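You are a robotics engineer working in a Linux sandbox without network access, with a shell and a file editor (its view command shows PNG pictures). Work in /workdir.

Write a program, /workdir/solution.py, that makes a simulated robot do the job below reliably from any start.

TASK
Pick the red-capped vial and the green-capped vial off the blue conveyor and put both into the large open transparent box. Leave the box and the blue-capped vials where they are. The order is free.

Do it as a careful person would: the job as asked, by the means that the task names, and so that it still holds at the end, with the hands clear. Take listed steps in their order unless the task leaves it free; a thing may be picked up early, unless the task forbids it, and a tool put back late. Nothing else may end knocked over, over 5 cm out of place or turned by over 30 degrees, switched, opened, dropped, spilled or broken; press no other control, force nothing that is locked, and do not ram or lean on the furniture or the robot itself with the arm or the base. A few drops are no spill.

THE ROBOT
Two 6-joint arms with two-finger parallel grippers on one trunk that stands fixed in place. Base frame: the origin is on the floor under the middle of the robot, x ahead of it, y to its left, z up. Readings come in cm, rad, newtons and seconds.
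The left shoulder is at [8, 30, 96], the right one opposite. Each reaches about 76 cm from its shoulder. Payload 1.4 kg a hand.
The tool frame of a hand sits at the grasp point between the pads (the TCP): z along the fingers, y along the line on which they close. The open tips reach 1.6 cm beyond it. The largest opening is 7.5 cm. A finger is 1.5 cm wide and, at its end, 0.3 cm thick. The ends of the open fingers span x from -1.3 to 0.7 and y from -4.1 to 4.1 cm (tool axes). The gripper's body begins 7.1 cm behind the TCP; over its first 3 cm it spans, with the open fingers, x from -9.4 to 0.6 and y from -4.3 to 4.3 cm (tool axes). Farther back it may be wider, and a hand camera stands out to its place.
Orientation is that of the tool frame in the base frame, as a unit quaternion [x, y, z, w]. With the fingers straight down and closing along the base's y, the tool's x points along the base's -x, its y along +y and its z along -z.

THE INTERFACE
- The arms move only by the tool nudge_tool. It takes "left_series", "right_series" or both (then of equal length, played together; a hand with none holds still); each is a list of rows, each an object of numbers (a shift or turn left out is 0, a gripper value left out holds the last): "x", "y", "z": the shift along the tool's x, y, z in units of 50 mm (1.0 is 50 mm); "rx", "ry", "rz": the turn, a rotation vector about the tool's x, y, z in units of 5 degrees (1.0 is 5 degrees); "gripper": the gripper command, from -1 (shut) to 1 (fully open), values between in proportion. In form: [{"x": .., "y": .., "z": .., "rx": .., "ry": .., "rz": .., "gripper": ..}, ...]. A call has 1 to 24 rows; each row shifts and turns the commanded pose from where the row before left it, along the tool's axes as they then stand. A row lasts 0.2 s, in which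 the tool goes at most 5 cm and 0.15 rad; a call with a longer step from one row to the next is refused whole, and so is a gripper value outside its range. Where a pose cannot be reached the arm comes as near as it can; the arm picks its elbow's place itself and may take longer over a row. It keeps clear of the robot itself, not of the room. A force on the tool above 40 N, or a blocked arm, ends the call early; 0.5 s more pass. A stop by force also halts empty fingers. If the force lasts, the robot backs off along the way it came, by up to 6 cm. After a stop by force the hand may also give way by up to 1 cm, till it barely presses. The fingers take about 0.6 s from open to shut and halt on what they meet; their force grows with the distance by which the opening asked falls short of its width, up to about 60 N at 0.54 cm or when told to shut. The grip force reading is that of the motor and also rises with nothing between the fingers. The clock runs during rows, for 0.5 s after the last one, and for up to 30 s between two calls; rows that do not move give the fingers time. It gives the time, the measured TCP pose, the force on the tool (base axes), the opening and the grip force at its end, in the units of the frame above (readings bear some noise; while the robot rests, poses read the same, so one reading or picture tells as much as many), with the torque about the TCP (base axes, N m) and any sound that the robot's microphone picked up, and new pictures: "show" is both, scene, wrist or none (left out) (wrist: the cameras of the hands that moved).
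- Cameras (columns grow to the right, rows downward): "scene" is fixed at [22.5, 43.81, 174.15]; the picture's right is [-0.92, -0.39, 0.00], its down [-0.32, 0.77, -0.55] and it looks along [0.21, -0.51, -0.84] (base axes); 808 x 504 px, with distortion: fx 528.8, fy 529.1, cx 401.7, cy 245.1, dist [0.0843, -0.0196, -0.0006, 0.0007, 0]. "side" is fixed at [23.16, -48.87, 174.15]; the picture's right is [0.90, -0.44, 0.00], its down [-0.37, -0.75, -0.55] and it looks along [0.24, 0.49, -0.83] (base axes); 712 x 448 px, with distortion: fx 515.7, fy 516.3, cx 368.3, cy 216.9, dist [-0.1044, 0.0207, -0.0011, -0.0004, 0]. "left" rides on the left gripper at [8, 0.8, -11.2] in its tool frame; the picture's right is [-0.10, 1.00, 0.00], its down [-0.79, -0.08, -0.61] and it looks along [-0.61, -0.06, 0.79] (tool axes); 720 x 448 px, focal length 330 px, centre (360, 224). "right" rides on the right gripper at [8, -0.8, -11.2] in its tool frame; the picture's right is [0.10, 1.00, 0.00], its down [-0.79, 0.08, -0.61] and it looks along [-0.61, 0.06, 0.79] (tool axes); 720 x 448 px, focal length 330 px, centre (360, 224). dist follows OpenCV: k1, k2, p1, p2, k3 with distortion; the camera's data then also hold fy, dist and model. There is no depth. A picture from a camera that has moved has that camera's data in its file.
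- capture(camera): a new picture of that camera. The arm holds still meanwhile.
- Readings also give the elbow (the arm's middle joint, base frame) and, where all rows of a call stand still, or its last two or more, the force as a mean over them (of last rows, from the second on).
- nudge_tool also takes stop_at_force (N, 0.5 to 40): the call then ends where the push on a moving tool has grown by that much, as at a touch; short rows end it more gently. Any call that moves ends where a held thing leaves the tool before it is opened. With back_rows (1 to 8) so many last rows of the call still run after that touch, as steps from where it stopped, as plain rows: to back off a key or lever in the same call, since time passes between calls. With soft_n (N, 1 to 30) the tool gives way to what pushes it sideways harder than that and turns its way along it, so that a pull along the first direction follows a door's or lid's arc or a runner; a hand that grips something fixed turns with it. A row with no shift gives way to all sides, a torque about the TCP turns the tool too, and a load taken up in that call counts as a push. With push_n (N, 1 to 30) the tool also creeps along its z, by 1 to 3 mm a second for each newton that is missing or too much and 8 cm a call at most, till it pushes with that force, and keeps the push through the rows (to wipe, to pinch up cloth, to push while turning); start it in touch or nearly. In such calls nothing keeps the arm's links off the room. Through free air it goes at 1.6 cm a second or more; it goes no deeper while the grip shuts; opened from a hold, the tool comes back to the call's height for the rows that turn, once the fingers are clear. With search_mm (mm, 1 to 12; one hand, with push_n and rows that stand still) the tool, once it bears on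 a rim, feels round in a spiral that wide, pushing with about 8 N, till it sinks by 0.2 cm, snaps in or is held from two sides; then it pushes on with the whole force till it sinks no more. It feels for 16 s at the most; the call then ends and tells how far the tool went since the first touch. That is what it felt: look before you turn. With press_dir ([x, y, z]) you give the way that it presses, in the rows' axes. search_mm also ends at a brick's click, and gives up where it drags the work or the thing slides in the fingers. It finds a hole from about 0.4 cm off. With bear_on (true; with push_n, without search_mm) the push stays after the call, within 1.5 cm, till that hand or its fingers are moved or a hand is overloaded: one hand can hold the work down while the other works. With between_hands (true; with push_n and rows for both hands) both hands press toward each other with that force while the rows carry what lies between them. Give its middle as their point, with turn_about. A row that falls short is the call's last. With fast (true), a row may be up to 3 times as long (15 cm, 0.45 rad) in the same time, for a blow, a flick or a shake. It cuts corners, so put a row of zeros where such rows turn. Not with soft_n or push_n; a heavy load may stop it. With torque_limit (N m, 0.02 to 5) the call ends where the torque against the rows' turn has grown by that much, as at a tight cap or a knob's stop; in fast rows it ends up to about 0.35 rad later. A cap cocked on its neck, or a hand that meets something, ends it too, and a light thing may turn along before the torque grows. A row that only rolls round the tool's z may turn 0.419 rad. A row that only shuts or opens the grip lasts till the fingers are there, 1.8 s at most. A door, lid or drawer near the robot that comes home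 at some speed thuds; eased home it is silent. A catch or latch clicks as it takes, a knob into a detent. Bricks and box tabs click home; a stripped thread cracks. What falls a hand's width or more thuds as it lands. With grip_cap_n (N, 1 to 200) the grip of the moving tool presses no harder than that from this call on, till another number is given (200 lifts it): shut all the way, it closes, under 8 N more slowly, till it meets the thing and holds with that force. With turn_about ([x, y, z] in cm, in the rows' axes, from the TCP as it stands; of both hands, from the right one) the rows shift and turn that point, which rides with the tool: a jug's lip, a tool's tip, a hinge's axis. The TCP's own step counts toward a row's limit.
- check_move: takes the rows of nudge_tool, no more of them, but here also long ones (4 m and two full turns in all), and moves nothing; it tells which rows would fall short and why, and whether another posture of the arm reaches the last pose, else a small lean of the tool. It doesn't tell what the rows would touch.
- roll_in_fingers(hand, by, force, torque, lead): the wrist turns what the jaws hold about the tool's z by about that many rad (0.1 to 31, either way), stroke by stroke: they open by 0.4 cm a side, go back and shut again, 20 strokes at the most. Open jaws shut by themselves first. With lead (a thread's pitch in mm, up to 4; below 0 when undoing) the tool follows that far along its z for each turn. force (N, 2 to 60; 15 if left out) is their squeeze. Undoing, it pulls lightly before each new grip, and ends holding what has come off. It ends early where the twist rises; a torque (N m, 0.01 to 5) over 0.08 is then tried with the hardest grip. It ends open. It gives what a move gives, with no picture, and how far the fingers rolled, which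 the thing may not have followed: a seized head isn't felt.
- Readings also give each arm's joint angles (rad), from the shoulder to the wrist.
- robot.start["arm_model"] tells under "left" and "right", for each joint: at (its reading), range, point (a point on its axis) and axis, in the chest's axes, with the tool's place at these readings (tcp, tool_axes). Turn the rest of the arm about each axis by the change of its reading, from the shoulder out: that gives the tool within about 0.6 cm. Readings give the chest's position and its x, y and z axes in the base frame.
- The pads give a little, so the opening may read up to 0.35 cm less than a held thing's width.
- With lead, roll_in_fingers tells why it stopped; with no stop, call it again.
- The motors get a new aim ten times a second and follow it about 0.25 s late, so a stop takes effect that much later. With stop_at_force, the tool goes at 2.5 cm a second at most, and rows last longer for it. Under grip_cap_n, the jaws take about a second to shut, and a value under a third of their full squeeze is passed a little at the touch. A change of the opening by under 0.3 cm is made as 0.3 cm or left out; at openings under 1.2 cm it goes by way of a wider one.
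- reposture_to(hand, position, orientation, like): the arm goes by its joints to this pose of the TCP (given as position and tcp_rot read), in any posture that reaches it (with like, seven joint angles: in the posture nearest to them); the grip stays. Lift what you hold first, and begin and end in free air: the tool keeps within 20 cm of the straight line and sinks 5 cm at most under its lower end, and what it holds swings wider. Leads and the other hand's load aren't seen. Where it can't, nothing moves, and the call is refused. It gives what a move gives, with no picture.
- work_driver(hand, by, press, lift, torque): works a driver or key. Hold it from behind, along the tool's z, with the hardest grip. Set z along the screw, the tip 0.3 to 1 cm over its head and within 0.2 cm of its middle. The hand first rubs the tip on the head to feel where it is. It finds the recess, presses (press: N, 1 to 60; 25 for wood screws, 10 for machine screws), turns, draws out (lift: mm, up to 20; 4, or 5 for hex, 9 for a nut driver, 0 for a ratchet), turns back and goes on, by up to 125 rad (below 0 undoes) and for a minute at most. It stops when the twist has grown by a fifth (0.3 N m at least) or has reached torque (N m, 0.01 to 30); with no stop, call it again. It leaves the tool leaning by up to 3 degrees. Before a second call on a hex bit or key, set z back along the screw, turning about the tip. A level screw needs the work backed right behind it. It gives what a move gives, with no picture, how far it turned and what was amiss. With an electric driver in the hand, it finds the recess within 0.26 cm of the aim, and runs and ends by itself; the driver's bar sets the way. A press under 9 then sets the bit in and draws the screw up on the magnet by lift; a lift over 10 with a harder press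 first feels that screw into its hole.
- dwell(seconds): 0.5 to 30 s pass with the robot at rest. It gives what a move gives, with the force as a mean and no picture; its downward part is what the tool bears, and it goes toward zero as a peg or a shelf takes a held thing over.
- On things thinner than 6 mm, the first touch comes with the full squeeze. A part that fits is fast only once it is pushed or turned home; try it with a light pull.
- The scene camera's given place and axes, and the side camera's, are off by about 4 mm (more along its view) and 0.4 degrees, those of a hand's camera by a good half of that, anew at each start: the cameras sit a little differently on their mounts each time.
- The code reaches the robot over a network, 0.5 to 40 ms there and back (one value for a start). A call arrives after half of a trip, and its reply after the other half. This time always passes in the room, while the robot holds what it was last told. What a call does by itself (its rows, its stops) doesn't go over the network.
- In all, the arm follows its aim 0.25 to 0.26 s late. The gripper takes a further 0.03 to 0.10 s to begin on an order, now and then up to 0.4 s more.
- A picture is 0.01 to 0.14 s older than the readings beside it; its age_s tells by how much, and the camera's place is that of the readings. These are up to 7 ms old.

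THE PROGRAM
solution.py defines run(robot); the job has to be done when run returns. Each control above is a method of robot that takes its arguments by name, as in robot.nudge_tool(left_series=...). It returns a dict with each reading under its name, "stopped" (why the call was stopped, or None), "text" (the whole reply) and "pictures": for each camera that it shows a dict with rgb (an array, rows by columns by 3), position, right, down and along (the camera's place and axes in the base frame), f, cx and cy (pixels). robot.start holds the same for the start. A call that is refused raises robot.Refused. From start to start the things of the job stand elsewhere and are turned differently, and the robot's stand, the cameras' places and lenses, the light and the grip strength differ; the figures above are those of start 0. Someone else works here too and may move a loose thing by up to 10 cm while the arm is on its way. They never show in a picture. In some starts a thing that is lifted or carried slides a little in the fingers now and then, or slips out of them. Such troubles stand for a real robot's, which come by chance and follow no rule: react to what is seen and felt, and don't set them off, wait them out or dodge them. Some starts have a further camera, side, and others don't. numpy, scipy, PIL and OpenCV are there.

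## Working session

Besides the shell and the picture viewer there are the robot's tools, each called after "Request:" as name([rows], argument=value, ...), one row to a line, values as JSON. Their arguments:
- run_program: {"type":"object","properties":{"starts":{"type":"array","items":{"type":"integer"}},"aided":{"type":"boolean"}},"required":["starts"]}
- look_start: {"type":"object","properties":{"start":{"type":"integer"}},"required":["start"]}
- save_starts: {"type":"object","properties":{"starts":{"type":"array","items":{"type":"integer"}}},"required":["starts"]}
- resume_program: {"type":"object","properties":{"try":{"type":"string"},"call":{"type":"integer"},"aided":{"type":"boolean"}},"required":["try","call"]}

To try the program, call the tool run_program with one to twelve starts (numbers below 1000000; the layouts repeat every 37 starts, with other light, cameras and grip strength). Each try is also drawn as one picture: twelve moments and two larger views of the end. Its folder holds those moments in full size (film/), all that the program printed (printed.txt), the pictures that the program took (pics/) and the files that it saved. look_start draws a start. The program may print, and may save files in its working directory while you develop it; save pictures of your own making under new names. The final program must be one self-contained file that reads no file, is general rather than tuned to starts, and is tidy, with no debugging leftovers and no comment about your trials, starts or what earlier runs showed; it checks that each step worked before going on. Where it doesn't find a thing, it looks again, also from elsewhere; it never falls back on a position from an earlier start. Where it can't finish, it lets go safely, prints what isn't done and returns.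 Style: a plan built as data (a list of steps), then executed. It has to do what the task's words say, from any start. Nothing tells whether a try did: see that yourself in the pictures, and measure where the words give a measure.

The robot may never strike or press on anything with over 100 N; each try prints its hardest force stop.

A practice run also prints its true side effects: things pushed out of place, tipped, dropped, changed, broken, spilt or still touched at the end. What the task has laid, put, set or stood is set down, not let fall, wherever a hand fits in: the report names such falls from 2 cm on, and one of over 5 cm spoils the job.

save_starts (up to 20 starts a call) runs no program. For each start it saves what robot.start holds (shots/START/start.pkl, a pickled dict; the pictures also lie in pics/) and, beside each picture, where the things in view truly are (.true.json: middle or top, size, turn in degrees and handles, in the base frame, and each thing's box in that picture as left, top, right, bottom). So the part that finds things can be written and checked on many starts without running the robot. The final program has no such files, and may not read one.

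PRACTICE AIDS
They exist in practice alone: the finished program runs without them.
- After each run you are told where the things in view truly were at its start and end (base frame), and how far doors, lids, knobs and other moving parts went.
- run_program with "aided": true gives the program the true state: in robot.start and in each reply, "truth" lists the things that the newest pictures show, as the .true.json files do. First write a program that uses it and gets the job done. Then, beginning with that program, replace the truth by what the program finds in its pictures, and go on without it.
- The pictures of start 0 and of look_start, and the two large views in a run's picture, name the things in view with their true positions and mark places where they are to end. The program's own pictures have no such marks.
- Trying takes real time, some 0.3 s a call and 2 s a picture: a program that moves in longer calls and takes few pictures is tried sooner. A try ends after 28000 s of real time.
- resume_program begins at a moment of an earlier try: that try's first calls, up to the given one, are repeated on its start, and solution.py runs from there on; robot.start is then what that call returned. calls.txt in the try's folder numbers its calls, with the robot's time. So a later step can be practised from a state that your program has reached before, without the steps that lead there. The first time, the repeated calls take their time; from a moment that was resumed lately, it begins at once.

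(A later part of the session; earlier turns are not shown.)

Request:
run_program(starts=[0,2,4,6,9,12,17,22], aided=true)

```text
start 0: the program ran to its end; ended at 267 s after 176 calls; force stops 0; side effects: none; picture: runs/012_start0/film.png
truly, at the start (base frame, cm): red-capped vial middle [51.9, 8.3, 91.4], turned -114.0 degrees; transparent box top [52.7, -5.3, 89.8], turned 135.0 degrees; green-capped vial middle [61.5, -16.3, 91.2], turned 45.0 degrees; blue-capped vial middle [53.1, 15.3, 91.4], turned -10.0 degrees; blue-capped vial middle [57.3, 18.1, 91.4], turned -109.0 degrees; blue-capped vial middle [56.9, 13.5, 91.4], turned 130.0 degrees; blue-capped vial middle [60.1, 16.2, 91.4], turned -13.0 degrees; flip-off cap middle [61.5, -16.3, 93.1], turned 45.0 degrees; blue-capped vial middle [58.2, 10.2, 91.4], turned 64.0 degrees; blue-capped vial middle [62.8, 14.4, 91.4], turned 179.0 degrees; transparent box middle [52.7, -5.3, 92.3], turned 135.0 degrees; blue-capped vial middle [61.2, 8.0, 91.4], turned -64.0 degrees; blue-capped vial middle [64.1, 11.3, 91.4], turned -147.0 degrees; blue-capped vial middle [60.3, 2.3, 91.4], turned -149.0 degrees; blue-capped vial middle [64.5, 5.6, 91.4], turned 78.0 degrees; blue-capped vial middle [66.8, 8.1, 91.4], turned -127.0 degrees
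truly, at the end (base frame, cm): red-capped vial middle [51.6, -4.2, 91.8], turned -137.0 degrees; transparent box top [52.7, -5.3, 89.8], turned 135.0 degrees; green-capped vial middle [55.7, -5.6, 90.7], turned 75.0 degrees; blue-capped vial middle [53.1, 15.3, 91.4], turned -10.0 degrees; blue-capped vial middle [57.3, 18.1, 91.4], turned -109.0 degrees; blue-capped vial middle [56.9, 13.5, 91.4], turned 130.0 degrees; blue-capped vial middle [60.1, 16.2, 91.4], turned -13.0 degrees; blue-capped vial middle [58.2, 10.2, 91.4], turned 64.0 degrees; blue-capped vial middle [62.8, 14.4, 91.4], turned 179.0 degrees; transparent box middle [52.7, -5.3, 92.3], turned 135.0 degrees; blue-capped vial middle [61.2, 8.0, 91.4], turned -64.0 degrees; flip-off cap middle [57.5, -6.2, 90.6], turned 74.0 degrees; blue-capped vial middle [64.1, 11.3, 91.4], turned -147.0 degrees; blue-capped vial middle [60.3, 2.3, 91.4], turned -149.0 degrees; blue-capped vial middle [64.5, 5.6, 91.4], turned 78.0 degrees; blue-capped vial middle [66.8, 8.1, 91.4], turned -127.0 degrees
INJECTED drop green at [ 60.72 -14.99 101.87]
Setback: the green vial is no longer in the fingers.
Both vials are in the box.

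start 2: the program ran to its end; ended at 150 s after 105 calls; force stops 0; side effects: wrong vial was dropped, not set down; red-capped vial was let fall 9 cm into its place; picture: runs/012_start2/film.png
truly, at the start (base frame, cm): red-capped vial middle [53.1, 6.0, 91.4], turned 110.0 degrees; transparent box top [59.8, -5.3, 89.8], turned 135.0 degrees; green-capped vial middle [68.6, -16.3, 91.2], turned 45.0 degrees; blue-capped vial middle [60.2, 15.3, 91.4], turned -10.0 degrees; blue-capped vial middle [64.3, 18.1, 91.4], turned -109.0 degrees; blue-capped vial middle [64.0, 13.5, 91.4], turned 130.0 degrees; blue-capped vial middle [67.1, 16.2, 91.4], turned -13.0 degrees; transparent box middle [59.8, -5.3, 92.3], turned 135.0 degrees; flip-off cap middle [68.6, -16.3, 93.1], turned 45.0 degrees; blue-capped vial middle [65.3, 10.2, 91.4], turned 64.0 degrees; blue-capped vial middle [69.8, 14.4, 91.4], turned 179.0 degrees; blue-capped vial middle [68.2, 8.0, 91.4], turned -64.0 degrees; blue-capped vial middle [71.2, 11.3, 91.4], turned -147.0 degrees; box of nitrile gloves middle [57.3, -64.3, 89.3], turned 45.0 degrees; blue-capped vial middle [67.3, 2.3, 91.4], turned -149.0 degrees; blue-capped vial middle [71.6, 5.6, 91.4], turned 78.0 degrees
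truly, at the end (base frame, cm): red-capped vial middle [59.9, -1.0, 90.7], turned -115.0 degrees; transparent box top [59.7, -5.3, 89.8], turned 135.0 degrees; green-capped vial middle [60.8, -3.5, 91.6], turned 55.0 degrees; blue-capped vial middle [60.2, 15.3, 91.4], turned -10.0 degrees; blue-capped vial middle [64.3, 18.1, 91.4], turned -109.0 degrees; blue-capped vial middle [64.0, 13.5, 91.4], turned 130.0 degrees; blue-capped vial middle [67.1, 16.2, 91.4], turned -13.0 degrees; transparent box middle [59.7, -5.3, 92.3], turned 135.0 degrees; blue-capped vial middle [65.3, 10.2, 91.4], turned 64.0 degrees; flip-off cap middle [60.8, -3.5, 93.5], turned 55.0 degrees; blue-capped vial middle [69.8, 14.4, 91.4], turned 179.0 degrees; blue-capped vial middle [68.2, 8.0, 91.4], turned -64.0 degrees; blue-capped vial middle [71.2, 11.3, 91.4], turned -147.0 degrees; blue-capped vial middle [67.3, 2.3, 91.4], turned -149.0 degrees; blue-capped vial middle [71.6, 5.6, 91.4], turned 78.0 degrees; blue-capped vial middle [73.9, 8.1, 91.4], turned -127.0 degrees
INJECTED drop red at [ 57.21  -1.19 101.12]
Setback: the red vial is no longer in the fingers.
Both vials are in the box.

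start 4: the program ran to its end; ended at 237 s after 168 calls; force stops 0; side effects: none; picture: runs/012_start4/film.png
truly, at the start (base frame, cm): red-capped vial middle [54.6, 2.7, 91.4], turned -124.0 degrees; transparent box top [59.8, -12.4, 89.8], turned 135.0 degrees; green-capped vial middle [68.6, -23.3, 91.2], turned 45.0 degrees; transparent box middle [59.8, -12.4, 92.3], turned 135.0 degrees; flip-off cap middle [68.6, -23.3, 93.1], turned 45.0 degrees; blue-capped vial middle [60.2, 8.2, 91.4], turned -10.0 degrees; blue-capped vial middle [64.3, 11.1, 91.4], turned -109.0 degrees; blue-capped vial middle [64.0, 6.5, 91.4], turned 130.0 degrees; blue-capped vial middle [67.1, 9.2, 91.4], turned -13.0 degrees; blue-capped vial middle [65.3, 3.1, 91.4], turned 64.0 degrees; blue-capped vial middle [67.3, -4.8, 91.4], turned -149.0 degrees; blue-capped vial middle [69.8, 7.3, 91.4], turned 179.0 degrees; blue-capped vial middle [70.4, -6.6, 91.4], turned -36.0 degrees; blue-capped vial middle [73.1, -9.0, 91.4], turned 105.0 degrees; blue-capped vial middle [75.4, -11.9, 91.4], turned 169.0 degrees; blue-capped vial middle [71.2, 4.2, 91.4], turned -147.0 degrees
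truly, at the end (base frame, cm): red-capped vial middle [59.7, -10.8, 91.8], turned -128.0 degrees; transparent box top [59.8, -12.4, 89.8], turned 135.0 degrees; green-capped vial middle [63.1, -14.1, 91.6], turned 76.0 degrees; transparent box middle [59.8, -12.4, 92.3], turned 135.0 degrees; blue-capped vial middle [60.2, 8.2, 91.4], turned -10.0 degrees; flip-off cap middle [63.1, -14.1, 93.5], turned 76.0 degrees; blue-capped vial middle [64.3, 11.1, 91.4], turned -109.0 degrees; blue-capped vial middle [64.0, 6.5, 91.4], turned 130.0 degrees; blue-capped vial middle [67.1, 9.2, 91.4], turned -13.0 degrees; blue-capped vial middle [65.3, 3.1, 91.4], turned 64.0 degrees; blue-capped vial middle [69.8, 7.3, 91.4], turned 179.0 degrees; blue-capped vial middle [67.3, -4.8, 91.4], turned -149.0 degrees; blue-capped vial middle [70.4, -6.6, 91.4], turned -36.0 degrees; blue-capped vial middle [71.2, 4.2, 91.4], turned -147.0 degrees; blue-capped vial middle [68.2, 1.0, 91.4], turned -64.0 degrees; blue-capped vial middle [73.1, -9.0, 91.4], turned 105.0 degrees
INJECTED drop green at [ 66.86 -19.06  99.15]
Setback: the green vial is no longer in the fingers.
Both vials are in the box.

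start 6: the program ran to its end; ended at 232 s after 158 calls; force stops 0; side effects: wrong vial was dropped, not set down; red-capped vial was let fall 7 cm into its place; picture: runs/012_start6/film.png
truly, at the start (base frame, cm): red-capped vial middle [47.2, 2.6, 91.4], turned -146.0 degrees; transparent box top [56.2, -3.2, 89.8], turned -48.0 degrees; green-capped vial middle [68.6, -16.3, 91.2], turned 45.0 degrees; blue-capped vial middle [60.2, 15.3, 91.4], turned -10.0 degrees; blue-capped vial middle [64.3, 18.1, 91.4], turned -109.0 degrees; blue-capped vial middle [64.0, 13.5, 91.4], turned 130.0 degrees; blue-capped vial middle [67.1, 16.2, 91.4], turned -13.0 degrees; transparent box middle [56.2, -3.2, 92.3], turned -48.0 degrees; flip-off cap middle [68.6, -16.3, 93.1], turned 45.0 degrees; blue-capped vial middle [65.3, 10.2, 91.4], turned 64.0 degrees; blue-capped vial middle [69.8, 14.4, 91.4], turned 179.0 degrees; blue-capped vial middle [68.2, 8.0, 91.4], turned -64.0 degrees; blue-capped vial middle [71.2, 11.3, 91.4], turned -147.0 degrees; box of nitrile gloves middle [57.3, -64.3, 89.3], turned 45.0 degrees; blue-capped vial middle [67.3, 2.3, 91.4], turned -149.0 degrees; blue-capped vial middle [71.6, 5.6, 91.4], turned 78.0 degrees
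truly, at the end (base frame, cm): red-capped vial middle [54.3, 0.3, 90.7], turned -110.0 degrees; transparent box top [56.2, -3.2, 89.8], turned -48.0 degrees; green-capped vial middle [58.7, -2.8, 91.6], turned 73.0 degrees; blue-capped vial middle [60.2, 15.3, 91.4], turned -10.0 degrees; blue-capped vial middle [64.3, 18.1, 91.4], turned -109.0 degrees; blue-capped vial middle [64.0, 13.5, 91.4], turned 130.0 degrees; blue-capped vial middle [67.1, 16.2, 91.4], turned -13.0 degrees; blue-capped vial middle [65.3, 10.2, 91.4], turned 64.0 degrees; transparent box middle [56.2, -3.2, 92.3], turned -48.0 degrees; flip-off cap middle [58.7, -2.8, 93.5], turned 73.0 degrees; blue-capped vial middle [69.8, 14.4, 91.4], turned 179.0 degrees; blue-capped vial middle [68.2, 8.0, 91.4], turned -64.0 degrees; blue-capped vial middle [71.2, 11.3, 91.4], turned -147.0 degrees; blue-capped vial middle [67.3, 2.3, 91.4], turned -149.0 degrees; box of nitrile gloves middle [57.3, -64.3, 89.3], turned 45.0 degrees; blue-capped vial middle [71.6, 5.6, 91.4], turned 78.0 degrees
INJECTED drop red at [ 50.19   1.72 101.17]
Setback: the red vial is no longer in the fingers.
Both vials are in the box.

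start 9: the program ran to its end; ended at 270 s after 193 calls; force stops 0; side effects: none; picture: runs/012_start9/film.png
truly, at the start (base frame, cm): red-capped vial middle [46.4, 13.9, 91.4], turned -177.0 degrees; transparent box top [58.7, 4.7, 89.8], turned 127.0 degrees; green-capped vial middle [68.6, -9.2, 91.2], turned 45.0 degrees; blue-capped vial middle [60.2, 22.3, 91.4], turned -10.0 degrees; blue-capped vial middle [64.3, 25.2, 91.4], turned -109.0 degrees; blue-capped vial middle [64.0, 20.6, 91.4], turned 130.0 degrees; blue-capped vial middle [67.1, 23.3, 91.4], turned -13.0 degrees; blue-capped vial middle [65.3, 17.3, 91.4], turned 64.0 degrees; blue-capped vial middle [69.8, 21.5, 91.4], turned 179.0 degrees; transparent box middle [58.7, 4.7, 92.3], turned 127.0 degrees; blue-capped vial middle [68.2, 15.1, 91.4], turned -64.0 degrees; box of nitrile gloves middle [57.3, -57.3, 89.3], turned 45.0 degrees; blue-capped vial middle [71.2, 18.4, 91.4], turned -147.0 degrees; blue-capped vial middle [67.3, 9.4, 91.4], turned -149.0 degrees; flip-off cap middle [68.6, -9.2, 93.1], turned 45.0 degrees; blue-capped vial middle [71.6, 12.6, 91.4], turned 78.0 degrees
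truly, at the end (base frame, cm): red-capped vial middle [59.2, 5.8, 90.7], turned 141.0 degrees; transparent box top [59.3, 4.4, 89.8], turned 127.0 degrees; green-capped vial middle [62.3, 3.7, 91.6], turned 60.0 degrees; blue-capped vial middle [60.2, 22.3, 91.4], turned -10.0 degrees; blue-capped vial middle [64.3, 25.2, 91.4], turned -109.0 degrees; blue-capped vial middle [64.0, 20.6, 91.4], turned 130.0 degrees; blue-capped vial middle [67.1, 23.3, 91.4], turned -13.0 degrees; blue-capped vial middle [65.3, 17.3, 91.4], turned 64.0 degrees; blue-capped vial middle [69.8, 21.5, 91.4], turned 179.0 degrees; blue-capped vial middle [68.2, 15.1, 91.4], turned -64.0 degrees; transparent box middle [59.3, 4.4, 92.3], turned 127.0 degrees; blue-capped vial middle [71.2, 18.4, 91.4], turned -147.0 degrees; box of nitrile gloves middle [57.3, -57.3, 89.3], turned 45.0 degrees; flip-off cap middle [62.3, 3.7, 93.5], turned 60.0 degrees; blue-capped vial middle [67.3, 9.4, 91.4], turned -149.0 degrees; blue-capped vial middle [71.6, 12.6, 91.4], turned 78.0 degrees
INJECTED drop red at [ 49.23  12.04 101.38]
Setback: the red vial is no longer in the fingers.
Both vials are in the box.

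start 12: the program ran to its end; ended at 294 s after 190 calls; force stops 0; side effects: none; picture: runs/012_start12/film.png
truly, at the start (base frame, cm): red-capped vial middle [52.4, 10.1, 91.4], turned 58.0 degrees; transparent box top [56.2, -1.8, 89.8], turned 135.0 degrees; green-capped vial middle [65.1, -12.7, 91.2], turned 45.0 degrees; blue-capped vial middle [56.7, 18.8, 91.4], turned -10.0 degrees; blue-capped vial middle [60.8, 21.7, 91.4], turned -109.0 degrees; blue-capped vial middle [60.5, 17.1, 91.4], turned 130.0 degrees; blue-capped vial middle [63.6, 19.8, 91.4], turned -13.0 degrees; blue-capped vial middle [61.8, 13.8, 91.4], turned 64.0 degrees; blue-capped vial middle [66.3, 17.9, 91.4], turned 179.0 degrees; blue-capped vial middle [64.7, 11.6, 91.4], turned -64.0 degrees; flip-off cap middle [65.1, -12.7, 93.1], turned 45.0 degrees; blue-capped vial middle [67.7, 14.8, 91.4], turned -147.0 degrees; transparent box middle [56.2, -1.8, 92.3], turned 135.0 degrees; box of nitrile gloves middle [53.7, -60.8, 89.3], turned 45.0 degrees; blue-capped vial middle [63.8, 5.9, 91.4], turned -149.0 degrees; blue-capped vial middle [68.1, 9.1, 91.4], turned 78.0 degrees
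truly, at the end (base frame, cm): red-capped vial middle [53.5, -0.2, 91.8], turned 44.0 degrees; transparent box top [56.2, -1.8, 89.8], turned 135.0 degrees; green-capped vial middle [56.8, -0.3, 90.7], turned 31.0 degrees; blue-capped vial middle [56.7, 18.8, 91.4], turned -10.0 degrees; blue-capped vial middle [60.8, 21.7, 91.4], turned -109.0 degrees; blue-capped vial middle [60.5, 17.1, 91.4], turned 130.0 degrees; blue-capped vial middle [63.6, 19.8, 91.4], turned -13.0 degrees; blue-capped vial middle [61.8, 13.8, 91.4], turned 64.0 degrees; blue-capped vial middle [66.3, 17.9, 91.4], turned 179.0 degrees; blue-capped vial middle [64.7, 11.6, 91.4], turned -64.0 degrees; blue-capped vial middle [67.7, 14.8, 91.4], turned -147.0 degrees; blue-capped vial middle [63.8, 5.9, 91.4], turned -149.0 degrees; box of nitrile gloves middle [53.7, -60.8, 89.3], turned 45.0 degrees; blue-capped vial middle [68.1, 9.1, 91.4], turned 78.0 degrees; transparent box middle [56.2, -1.8, 92.3], turned 135.0 degrees; blue-capped vial middle [70.4, 11.7, 91.4], turned -127.0 degrees
INJECTED drop green at [ 64.1  -11.94  99.57]
Setback: the green vial is no longer in the fingers.
Setback: the green vial is not where it was.
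Both vials are in the box.

start 17: the program ran to its end; ended at 842 s after 326 calls; force stops 0; side effects: green-capped vial was let fall 4 cm into its place; picture: runs/012_start17/film.png
truly, at the start (base frame, cm): red-capped vial middle [49.8, 11.3, 91.4], turned -24.0 degrees; transparent box top [56.1, 0.3, 89.8], turned 133.0 degrees; green-capped vial middle [65.1, -12.7, 91.2], turned 45.0 degrees; blue-capped vial middle [56.7, 18.8, 91.4], turned -10.0 degrees; blue-capped vial middle [60.8, 21.7, 91.4], turned -109.0 degrees; blue-capped vial middle [60.5, 17.1, 91.4], turned 130.0 degrees; blue-capped vial middle [63.6, 19.8, 91.4], turned -13.0 degrees; blue-capped vial middle [61.8, 13.8, 91.4], turned 64.0 degrees; blue-capped vial middle [66.3, 17.9, 91.4], turned 179.0 degrees; flip-off cap middle [65.1, -12.7, 93.1], turned 45.0 degrees; blue-capped vial middle [64.7, 11.6, 91.4], turned -64.0 degrees; blue-capped vial middle [67.7, 14.8, 91.4], turned -147.0 degrees; box of nitrile gloves middle [53.7, -60.8, 89.3], turned 45.0 degrees; transparent box middle [56.1, 0.3, 92.3], turned 133.0 degrees; blue-capped vial middle [63.8, 5.9, 91.4], turned -149.0 degrees; blue-capped vial middle [68.1, 9.1, 91.4], turned 78.0 degrees
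truly, at the end (base frame, cm): red-capped vial middle [49.8, 11.3, 91.4], turned -24.0 degrees; transparent box top [56.9, 0.4, 89.8], turned 131.0 degrees; green-capped vial middle [61.7, -7.0, 91.2], turned 58.0 degrees; blue-capped vial middle [56.7, 18.8, 91.4], turned -10.0 degrees; blue-capped vial middle [60.8, 21.7, 91.4], turned -109.0 degrees; blue-capped vial middle [60.5, 17.1, 91.4], turned 130.0 degrees; blue-capped vial middle [63.6, 19.8, 91.4], turned -13.0 degrees; blue-capped vial middle [61.8, 13.8, 91.4], turned 64.0 degrees; blue-capped vial middle [66.3, 17.9, 91.4], turned 179.0 degrees; flip-off cap middle [61.7, -7.0, 93.1], turned 58.0 degrees; blue-capped vial middle [64.7, 11.6, 91.4], turned -64.0 degrees; blue-capped vial middle [67.7, 14.8, 91.4], turned -147.0 degrees; transparent box middle [56.9, 0.4, 92.3], turned 131.0 degrees; blue-capped vial middle [63.8, 5.9, 91.4], turned -149.0 degrees; blue-capped vial middle [68.1, 9.1, 91.4], turned 78.0 degrees; blue-capped vial middle [70.4, 11.7, 91.4], turned -127.0 degrees
INJECTED drop green at [ 62.51 -10.15 100.26]
Setback: the green vial is no longer in the fingers.
Setback: not in sight: box.
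Setback: not in sight: box.
Setback: not in sight: box.
Setback: not in sight: box.
Setback: not in sight: box.
Setback: not in sight: box.
Setback: not in sight: box.
Not done: the red and the green vial is not seen in the box.

start 22: the program ran to its end; ended at 283 s after 200 calls; force stops 0; side effects: none; picture: runs/012_start22/film.png
truly, at the start (base frame, cm): red-capped vial middle [40.8, 33.7, 91.4], turned 172.0 degrees; transparent box top [51.0, 38.5, 89.8], turned 180.0 degrees; green-capped vial middle [65.0, 37.0, 91.2], turned 90.0 degrees; transparent box middle [51.0, 38.5, 92.3], turned 180.0 degrees; blue-capped vial middle [51.0, 49.2, 91.4], turned -104.0 degrees; flip-off cap middle [65.0, 37.0, 93.1], turned 90.0 degrees; blue-capped vial middle [36.8, 53.4, 91.4], turned 35.0 degrees; blue-capped vial middle [43.9, 53.4, 91.4], turned 109.0 degrees; blue-capped vial middle [54.5, 50.1, 91.4], turned 9.0 degrees; blue-capped vial middle [40.7, 54.8, 91.4], turned 175.0 degrees; blue-capped vial middle [47.6, 53.9, 91.4], turned -19.0 degrees; blue-capped vial middle [58.1, 50.3, 91.4], turned 150.0 degrees; blue-capped vial middle [51.7, 54.6, 91.4], turned 123.0 degrees; blue-capped vial middle [54.2, 54.6, 91.4], turned -82.0 degrees; blue-capped vial middle [61.7, 49.9, 91.4], turned -146.0 degrees; blue-capped vial middle [37.7, 58.3, 91.4], turned -64.0 degrees
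truly, at the end (base frame, cm): red-capped vial middle [51.6, 39.1, 91.8], turned 165.0 degrees; transparent box top [49.0, 38.8, 89.8], turned 177.0 degrees; green-capped vial middle [44.4, 39.3, 90.7], turned -179.0 degrees; flip-off cap middle [44.3, 37.4, 90.6], turned -179.0 degrees; transparent box middle [49.0, 38.8, 92.3], turned 177.0 degrees; blue-capped vial middle [51.0, 49.2, 91.4], turned -104.0 degrees; blue-capped vial middle [36.8, 53.4, 91.4], turned 35.0 degrees; blue-capped vial middle [43.9, 53.4, 91.4], turned 109.0 degrees; blue-capped vial middle [54.5, 50.1, 91.4], turned 9.0 degrees; blue-capped vial middle [40.7, 54.8, 91.4], turned 175.0 degrees; blue-capped vial middle [47.6, 53.9, 91.4], turned -19.0 degrees; blue-capped vial middle [58.1, 50.3, 91.4], turned 150.0 degrees; blue-capped vial middle [51.7, 54.6, 91.4], turned 123.0 degrees; blue-capped vial middle [54.2, 54.6, 91.4], turned -82.0 degrees; blue-capped vial middle [61.7, 49.9, 91.4], turned -146.0 degrees; blue-capped vial middle [37.7, 58.3, 91.4], turned -64.0 degrees
INJECTED drop green at [59.48 37.85 99.6 ]
Setback: the green vial is no longer in the fingers.
Setback: the green vial is not where it was.
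Both vials are in the box.
```

```bash
cd /workdir && grep -v "^   vial\|settle.* ok" runs/012_start17/trace.txt | cut -c1-200 | head -70; cat show.py
```

```text
GET_CLEAR #0
SURVEY #0
   box True [56.64 -1.14] 132.6 scores [0.33, 0.89] d [ 0.54 -1.44] -0.4 5.3s
ORDER [('right', 'green'), ('left', 'red')] 7.1s
APPROACH #2 right green
   look #7 r at [ 45.98  -9.77 100.83] n=15 shift [-0.26 -2.55  0.03] twist [-0.12  3.23 -0.66] sd [0.13 0.17 0.13] w 7.51 F [4.6, 2.6, 2.6] 0.8s
   box True [56.65 -1.24] 132.6 scores [0.25, 0.42, 0.77] d [ 0.55 -1.54] -0.4 2.4s
   look #13 r at [ 64.87 -13.96  97.21] n=12 shift [-0.48 -2.09 -1.13] twist [ 0.13  3.29 -1.38] sd [0.05 0.06 0.06] w 3.81 F [7.0, 2.8, 2.5] 0.8s
   box True [56.62 -1.13] 132.7 scores [0.57, 0.6, 0.15] d [ 0.52 -1.43] -0.3 2.1s
  stance [ 65.13 -14.51  92.87] h15 t44 l0 o3.8 c -0.20
DESCEND #13 right green
   look #15 r at [ 65.17 -14.51  97.31] n=11 shift [-0.42 -2.08 -1.12] twist [ 0.1   3.28 -1.35] sd [0.05 0.05 0.05] w 3.81 F [1.7, 1.1, -1.5] 0.6s
   look #18 r at [ 65.16 -14.61  95.92] n=12 shift [-0.4  -2.12 -1.12] twist [ 0.21  3.26 -1.4 ] sd [0.04 0.05 0.05] w 3.81 F [6.8, 2.7, 2.2] 0.6s
   look #20 r at [ 65.03 -14.62  94.67] n=6 shift [-0.39 -2.12 -1.12] twist [ 0.17  3.21 -1.45] sd [0.06 0.06 0.05] w 3.81 F [7.4, 2.0, 1.8] 0.3s
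   look #24 r at [ 65.1  -14.65  93.09] n=6 shift [-0.29 -2.13 -1.15] twist [ 0.18  3.31 -1.36] sd [0.07 0.06 0.05] w 3.81 F [6.2, 1.3, -0.3] 0.4s
GRIP #24 right green
LIFT #25 right green
   look #27 r at [ 65.05 -14.62  94.61] n=4 shift [-0.32 -2.13 -1.15] twist [ 0.26  3.15 -1.31] sd [0.07 0.08 0.06] w 1.38 F [-1.8, -1.1, -2.3] 0.3s
   hold [-0.09  0.    0.3 ] [-0.7  -0.   -0.72] foot [ 65.35 -14.53  90.92] [90.9, 94.4] 2 gf 12.8
   look #30 r at [ 64.91 -14.66 100.52] n=15 shift [-0.31 -2.09 -1.16] twist [-0.02  3.44 -1.13] sd [0.06 0.06 0.05] w 1.38 F [4.3, 2.3, 1.2] 0.5s
   hold [-0.09  0.    0.3 ] [-0.7  -0.   -0.72] foot [ 65.28 -14.52  96.83] [96.8, 100.2] 3 gf 13.2
CARRY #33 right green
   look #39 r at [ 56.3    0.   100.55] n=27 shift [ 0.04 -2.41 -1.12] twist [ 0.53  3.41 -1.25] sd [0.04 0.05 0.04] w 0.00 F [1.9, 0.6, 1.8] 0.7s
   box True [56.68 -1.18] 132.8 scores [0.26, 0.61, 0.44] d [ 0.58 -1.48] -0.2 2.6s
   look #40 r at [ 56.28  -0.02 100.5 ] n=29 shift [ 0.04 -2.41 -1.13] twist [ 0.5   3.38 -1.25] sd [0.03 0.03 0.03] w 0.00 F [2.1, 0.2, 1.9] 0.4s
Setback: the green vial is no longer in the fingers.
GET_CLEAR #40
SURVEY #41
   box True [56.63 -1.15] 132.6 scores [0.35, 0.88] d [ 0.53 -1.45] -0.4 1.9s
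ORDER [('right', 'green'), ('left', 'red')] 12.8s
APPROACH #43 right green
   look #47 r at [ 45.74  -7.34 101.8 ] n=17 shift [-0.15 -2.42 -0.24] twist [ 0.5   2.87 -0.66] sd [0.06 0.11 0.1 ] w 0.00 F [-5.7, -4.4, -5.1] 0.8s
   box True [56.66 -1.21] 132.8 scores [0.33, 0.58, 0.81] d [ 0.56 -1.51] -0.2 2.4s
   look #52 r at [61.54 -8.2  97.89] n=24 shift [-0.31 -2.42 -0.98] twist [-0.51  3.31 -0.22] sd [0.04 0.05 0.04] w 3.81 F [-1.0, -0.1, 0.3] 0.7s
   box True [56.62 -1.14] 132.6 scores [0.54, 0.49, 0.65] d [ 0.52 -1.44] -0.4 2.8s
  stance [62.02 -8.42 92.83] h44 t44 l0 o3.8 c 3.73
DESCEND #52 right green
   look #55 r at [61.93 -8.39 96.89] n=18 shift [-0.28 -2.45 -1.05] twist [-0.7   3.3  -0.17] sd [0.04 0.04 0.04] w 3.81 F [6.3, 1.4, 1.3] 0.6s
   look #57 r at [62.12 -8.58 95.88] n=19 shift [-0.24 -2.45 -1.03] twist [-0.7   3.3  -0.17] sd [0.03 0.05 0.04] w 3.81 F [9.7, 3.5, 1.7] 0.7s
   look #60 r at [62.13 -8.54 94.44] n=10 shift [-0.14 -2.55 -1.09] twist [-0.56  3.34 -0.18] sd [0.05 0.07 0.05] w 3.81 F [7.9, 2.1, 2.8] 0.7s
   look #65 r at [62.01 -8.54 92.97] n=9 shift [-0.06 -2.62 -1.07] twist [-0.47  3.35 -0.14] sd [0.05 0.07 0.05] w 3.81 F [6.3, 1.7, 0.6] 0.5s
GRIP #65 right green
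LIFT #66 right green
   look #68 r at [61.69 -8.6  94.42] n=9 shift [-0.06 -2.53 -1.05] twist [-0.35  3.33 -0.16] sd [0.05 0.09 0.06] w 1.65 F [-4.7, -2.6, -3.2] 0.5s
   hold [-0.08  0.    0.31] [-0.7  -0.   -0.71] foot [61.87 -8.47 90.71] [90.8, 94.3] 4 gf 14.4
   look #70 r at [ 61.51  -8.65 100.92] n=23 shift [-0.2  -2.49 -1.05] twist [-0.35  3.36 -0.43] sd [0.04 0.05 0.05] w 1.65 F [-12.2, -3.9, -6.5] 0.6s
   hold [-0.07  0.    0.31] [-0.7  -0.   -0.71] foot [61.8  -8.48 97.21] [97.2, 100.7] 4 gf 13.2
CARRY #70 right green
   look #75 r at [ 56.98  -0.22 100.78] n=27 shift [-0.1  -2.41 -1.17] twist [ 0.51  3.47 -1.58] sd [0.03 0.04 0.04] w 1.65 F [-5.7, -3.1, -3.5] 0.7s
   box False [56.62 -1.14] 132.6 scores [0.01, 0.05, 0.01] d [  3.22 -10.24] 14.6 9.2s
   look #82 r at [ 46.23  -6.86 103.01] n=15 shift [-0.25 -2.32 -0.56] twist [ 0.38  2.94 -1.17] sd [0.07 0.1  0.11] w 1.65 F [6.2, 4.4, 2.4] 0.6s
   box False [56.62 -1.14] 132.6 scores [0.01, 0.03, 0.03] d [14.22 -3.44] 14.6 9.3s
   look #86 r at [ 44.23 -12.81 102.89] n=7 shift [-0.27 -2.32 -0.49] twist [-0.01  2.38 -1.12] sd [0.12 0.13 0.16] w 1.65 F [3.2, 2.6, 0.2] 0.4s
   box False [56.62 -1.14] 132.6 scores [0.01, 0.03, 0.02] d [15.62  2.06] 20.6 9.8s
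   look #91 r at [ 40.97  -0.1  102.9 ] n=25 shift [-0.02 -2.48 -0.25] twist [ 1.    3.73 -0.94] sd [0.08 0.07 0.08] w 1.65 F [5.0, 5.1, 1.3] 0.7s
   box False [56.62 -1.14] 132.6 scores [0.01, 0.04, 0.06] d [20.72 -9.14] 4.6 9.2s
   look #95 r at [ 53.47 -21.27 103.24] n=16 shift [-0.54 -2.01 -0.12] twist [ 0.38  3.07 -1.15] sd [0.08 0.11 0.13] w 1.65 F [-4.0, -1.9, -2.7] 0.6s
   box False [56.62 -1.14] 132.6 scores [0.01, 0.01, 0.04] d [4.12 9.96] 34.6 9.8s
   look #99 r at [ 55.5   -5.83 101.93] n=22 shift [-0.29 -2.49 -1.  ] twist [ 0.58  3.16 -1.14] sd [0.05 0.07 0.07] w 1.65 F [-2.0, -0.5, -1.5] 0.7s
   box False [56.62 -1.14] 132.6 scores [0.04, 0.02, 0.03] d [ 4.22 -4.84] 18.6 10.5s
   look #109 r at [ 44.12 -34.8  103.75] n=18 shift [-0.69 -1.52  0.32] twist [ 0.07  2.78 -0.81] sd [0.17 0.17 0.18] w 1.65 F [-0.3, 1.3, -3.5] 0.7s
   box False [56.62 -1.14] 132.6 scores [0.02, 0.04, 0.0] d [10.72 23.46] 52.6 9.8s
Setback: not in sight: box.
GET_CLEAR #109
SURVEY #110
   box False [56.62 -1.14] 132.6 scores [0.01, 0.04] d [10.72 23.46] 53.6 6.6s
   look #116 r at [ 46.54  -8.08 103.02] n=15 shift [-0.27 -2.28 -0.24] twist [ 0.75  3.13 -0.77] sd [0.07 0.12 0.11] w 1.65 F [-5.2, -3.5, -5.2] 0.7s
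   box False [56.62 -1.14] 132.6 scores [0.01, 0.02, 0.04] d [13.82 -2.04] 15.6 9.2s
   look #121 r at [ 44.09 -12.57 102.36] n=6 shift [-0.29 -2.28 -0.21] twist [-0.    2.65 -1.03] sd [0.12 0.13 0.14] w 1.65 F [-1.7, -0.8, -4.3] 0.5s
   box False [56.62 -1.14] 132.6 scores [0.01, 0.03, 0.13] d [16.02  1.96] 18.6 9.2s
from lg import *
# show.py run_start n n n : hand pictures, upright
ims=[]; cur=None
for a in sys.argv[1:]:
    if '_' in a: C=calls(L_(a)); continue
    for k,p in C[int(a)][2]['pictures'].items():
        im=pic(p)['rgb']; im=im[::-1,::-1] if k in SIDES else im
        im=cv2.resize(im,(720,448))[:,:,::-1].copy(); cv2.putText(im,f'{a} {k}',(5,20),0,.7,(0,255,255),2); ims.append(im)
cv2.imwrite('v/show.png',grid(ims,2))
```

View /workdir/runs/012_start17/film.png

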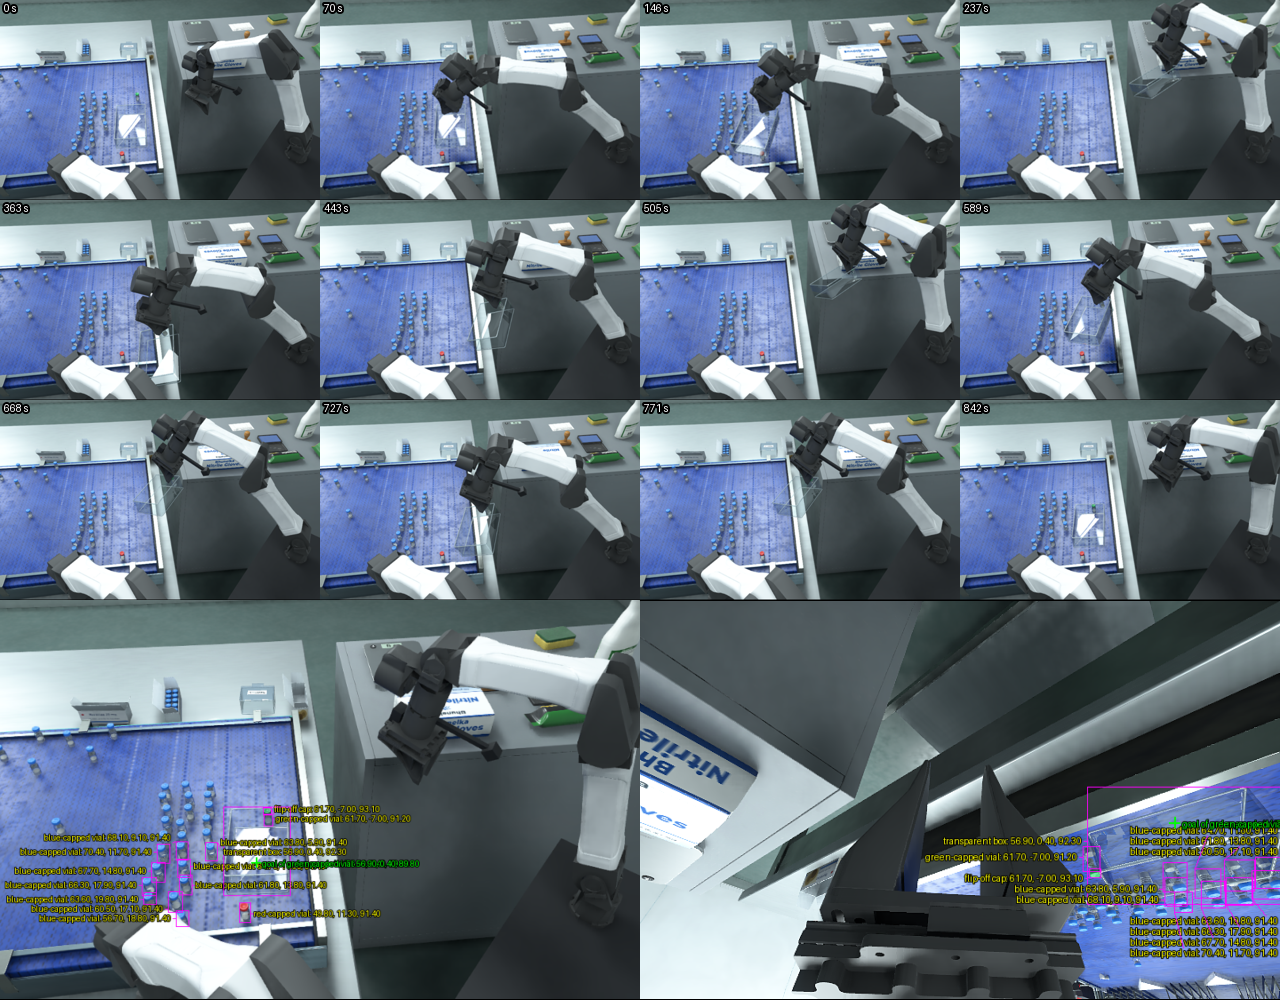

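```bash
cd /workdir && for f in runs/0{08,09,10,11,12}_*/trace.txt; do awk -v f=$f '/^LIFT/{c=$4; g=1; next} g&&/^   look/{for(i=1;i<=NF;i++) if($i=="w") print c, $(i+1), f; g=0}' $f; done | sort -k1,1 -k2,2n | awk '{a[$1]=a[$1]" "$2; if($2>1.5||$2<1.3) print} END{for(k in a) print k, a[k]}'; cat util.py | head -40; cat lg.py
```

```text
green 1.51 runs/012_start0/trace.txt
green 1.65 runs/012_start17/trace.txt
green 3.71 runs/012_start12/trace.txt
green 3.77 runs/012_start22/trace.txt
red 3.72 runs/012_start9/trace.txt
red  1.35 1.41 1.42 1.43 1.43 1.43 1.44 1.44 1.44 1.44 1.44 1.44 1.44 1.44 1.44 1.44 1.44 1.44 1.44 1.44 1.44 1.45 1.45 1.45 1.45 1.45 1.45 1.46 1.46 1.46 1.46 1.46 1.46 1.46 1.46 1.47 1.47 1.47 1.47 1.47 1.48 3.72
green  1.37 1.38 1.38 1.38 1.39 1.39 1.40 1.40 1.40 1.40 1.41 1.41 1.41 1.41 1.41 1.42 1.42 1.42 1.43 1.43 1.43 1.43 1.43 1.44 1.44 1.44 1.44 1.44 1.44 1.44 1.44 1.44 1.44 1.45 1.46 1.46 1.46 1.46 1.47 1.47 1.48 1.48 1.51 1.65 3.71 3.77
import pickle,json,glob,os,sys,cv2,numpy as np
def load(n): return pickle.load(open(f'/workdir/shots/{n}/start.pkl','rb'))
def truth(n):
    th={}
    for f in glob.glob(f'/workdir/shots/{n}/pics/*.true.json'):
        for t in json.load(open(f))['things']:
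            if 'centre' in t: th[(t['name'],tuple(t['centre']))]=t
    return list(th.values())
def get(T,nm): return [t for t in T if t['name'].startswith(nm)]
def proj(p,P):
    P=np.asarray(P,float); d=P-np.asarray(p['position'])
    z=d@np.asarray(p['along']); x=d@np.asarray(p['right'])/z; y=d@np.asarray(p['down'])/z
    if 'dist' in p:
        k1,k2,p1,p2,k3=p['dist']; r2=x*x+y*y; g=1+k1*r2+k2*r2**2+k3*r2**3
        x,y=x*g+2*p1*x*y+p2*(r2+2*x*x), y*g+p1*(r2+2*y*y)+2*p2*x*y
    return np.stack([p['f']*x+p['cx'],p.get('fy',p['f'])*y+p['cy']],-1)
def grid(ims,n):
    ims=list(ims)
    while len(ims)%n: ims.append(ims[0]*0)
    return np.vstack([np.hstack(ims[i:i+n]) for i in range(0,len(ims),n)])
from util import *
exec(''.join(open(f).read() for f in sorted(glob.glob('/workdir/src/*.py'))))
np.set_printoptions(linewidth=220,suppress=True,precision=2)
def getlog(run):
    d=glob.glob(f'/workdir/runs/{int(run):03d}_*')[0]
    return pickle.load(open(d+'/log.pkl','rb'))
def pic(p): return dict(p,rgb=cv2.imdecode(p['rgb'],1))
def calls(L): return [e for e in L if e[0]!='state']
def commanded(L,side):
    C=calls(L); p=np.array(C[0][2][side+'_position']); R=Rotation.from_quat(C[0][2][side+'_tcp_rot']).as_matrix()
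    for i,(name,kw,rep) in enumerate(C):
        if side+'_series' in kw:
            for r in kw[side+'_series']:
                p=p+R@np.array([r.get(k,0) for k in 'xyz'])*5; R=R@turn(np.radians([5*r.get(k,0) for k in ('rx','ry','rz')]))
            yield i,kw,rep,p,R
def getlog(run,start=None):
    d=glob.glob(f'/workdir/runs/{int(run):03d}_start{"*" if start is None else start}')[0]
    return pickle.load(open(d+'/log.pkl','rb'))
def L_(s): return getlog(*s.split('_'))
def handviews(L):
    C=calls(L)
    for e in L:
        if e[0]!='state': continue
        st=e[2]; side=st['side']; rep=C[e[1]][2]; raw=View(pic(rep['pictures'][side]),True)
        p=np.array(rep[side+'_position']); R=Rotation.from_quat(rep[side+'_tcp_rot']).as_matrix()
        yield e[1],st,rep,raw.corrected(np.r_[st['shift'],R@Rotation.from_matrix(st['twist']).as_rotvec()],p),p+st['shift'],R@st['twist']
```

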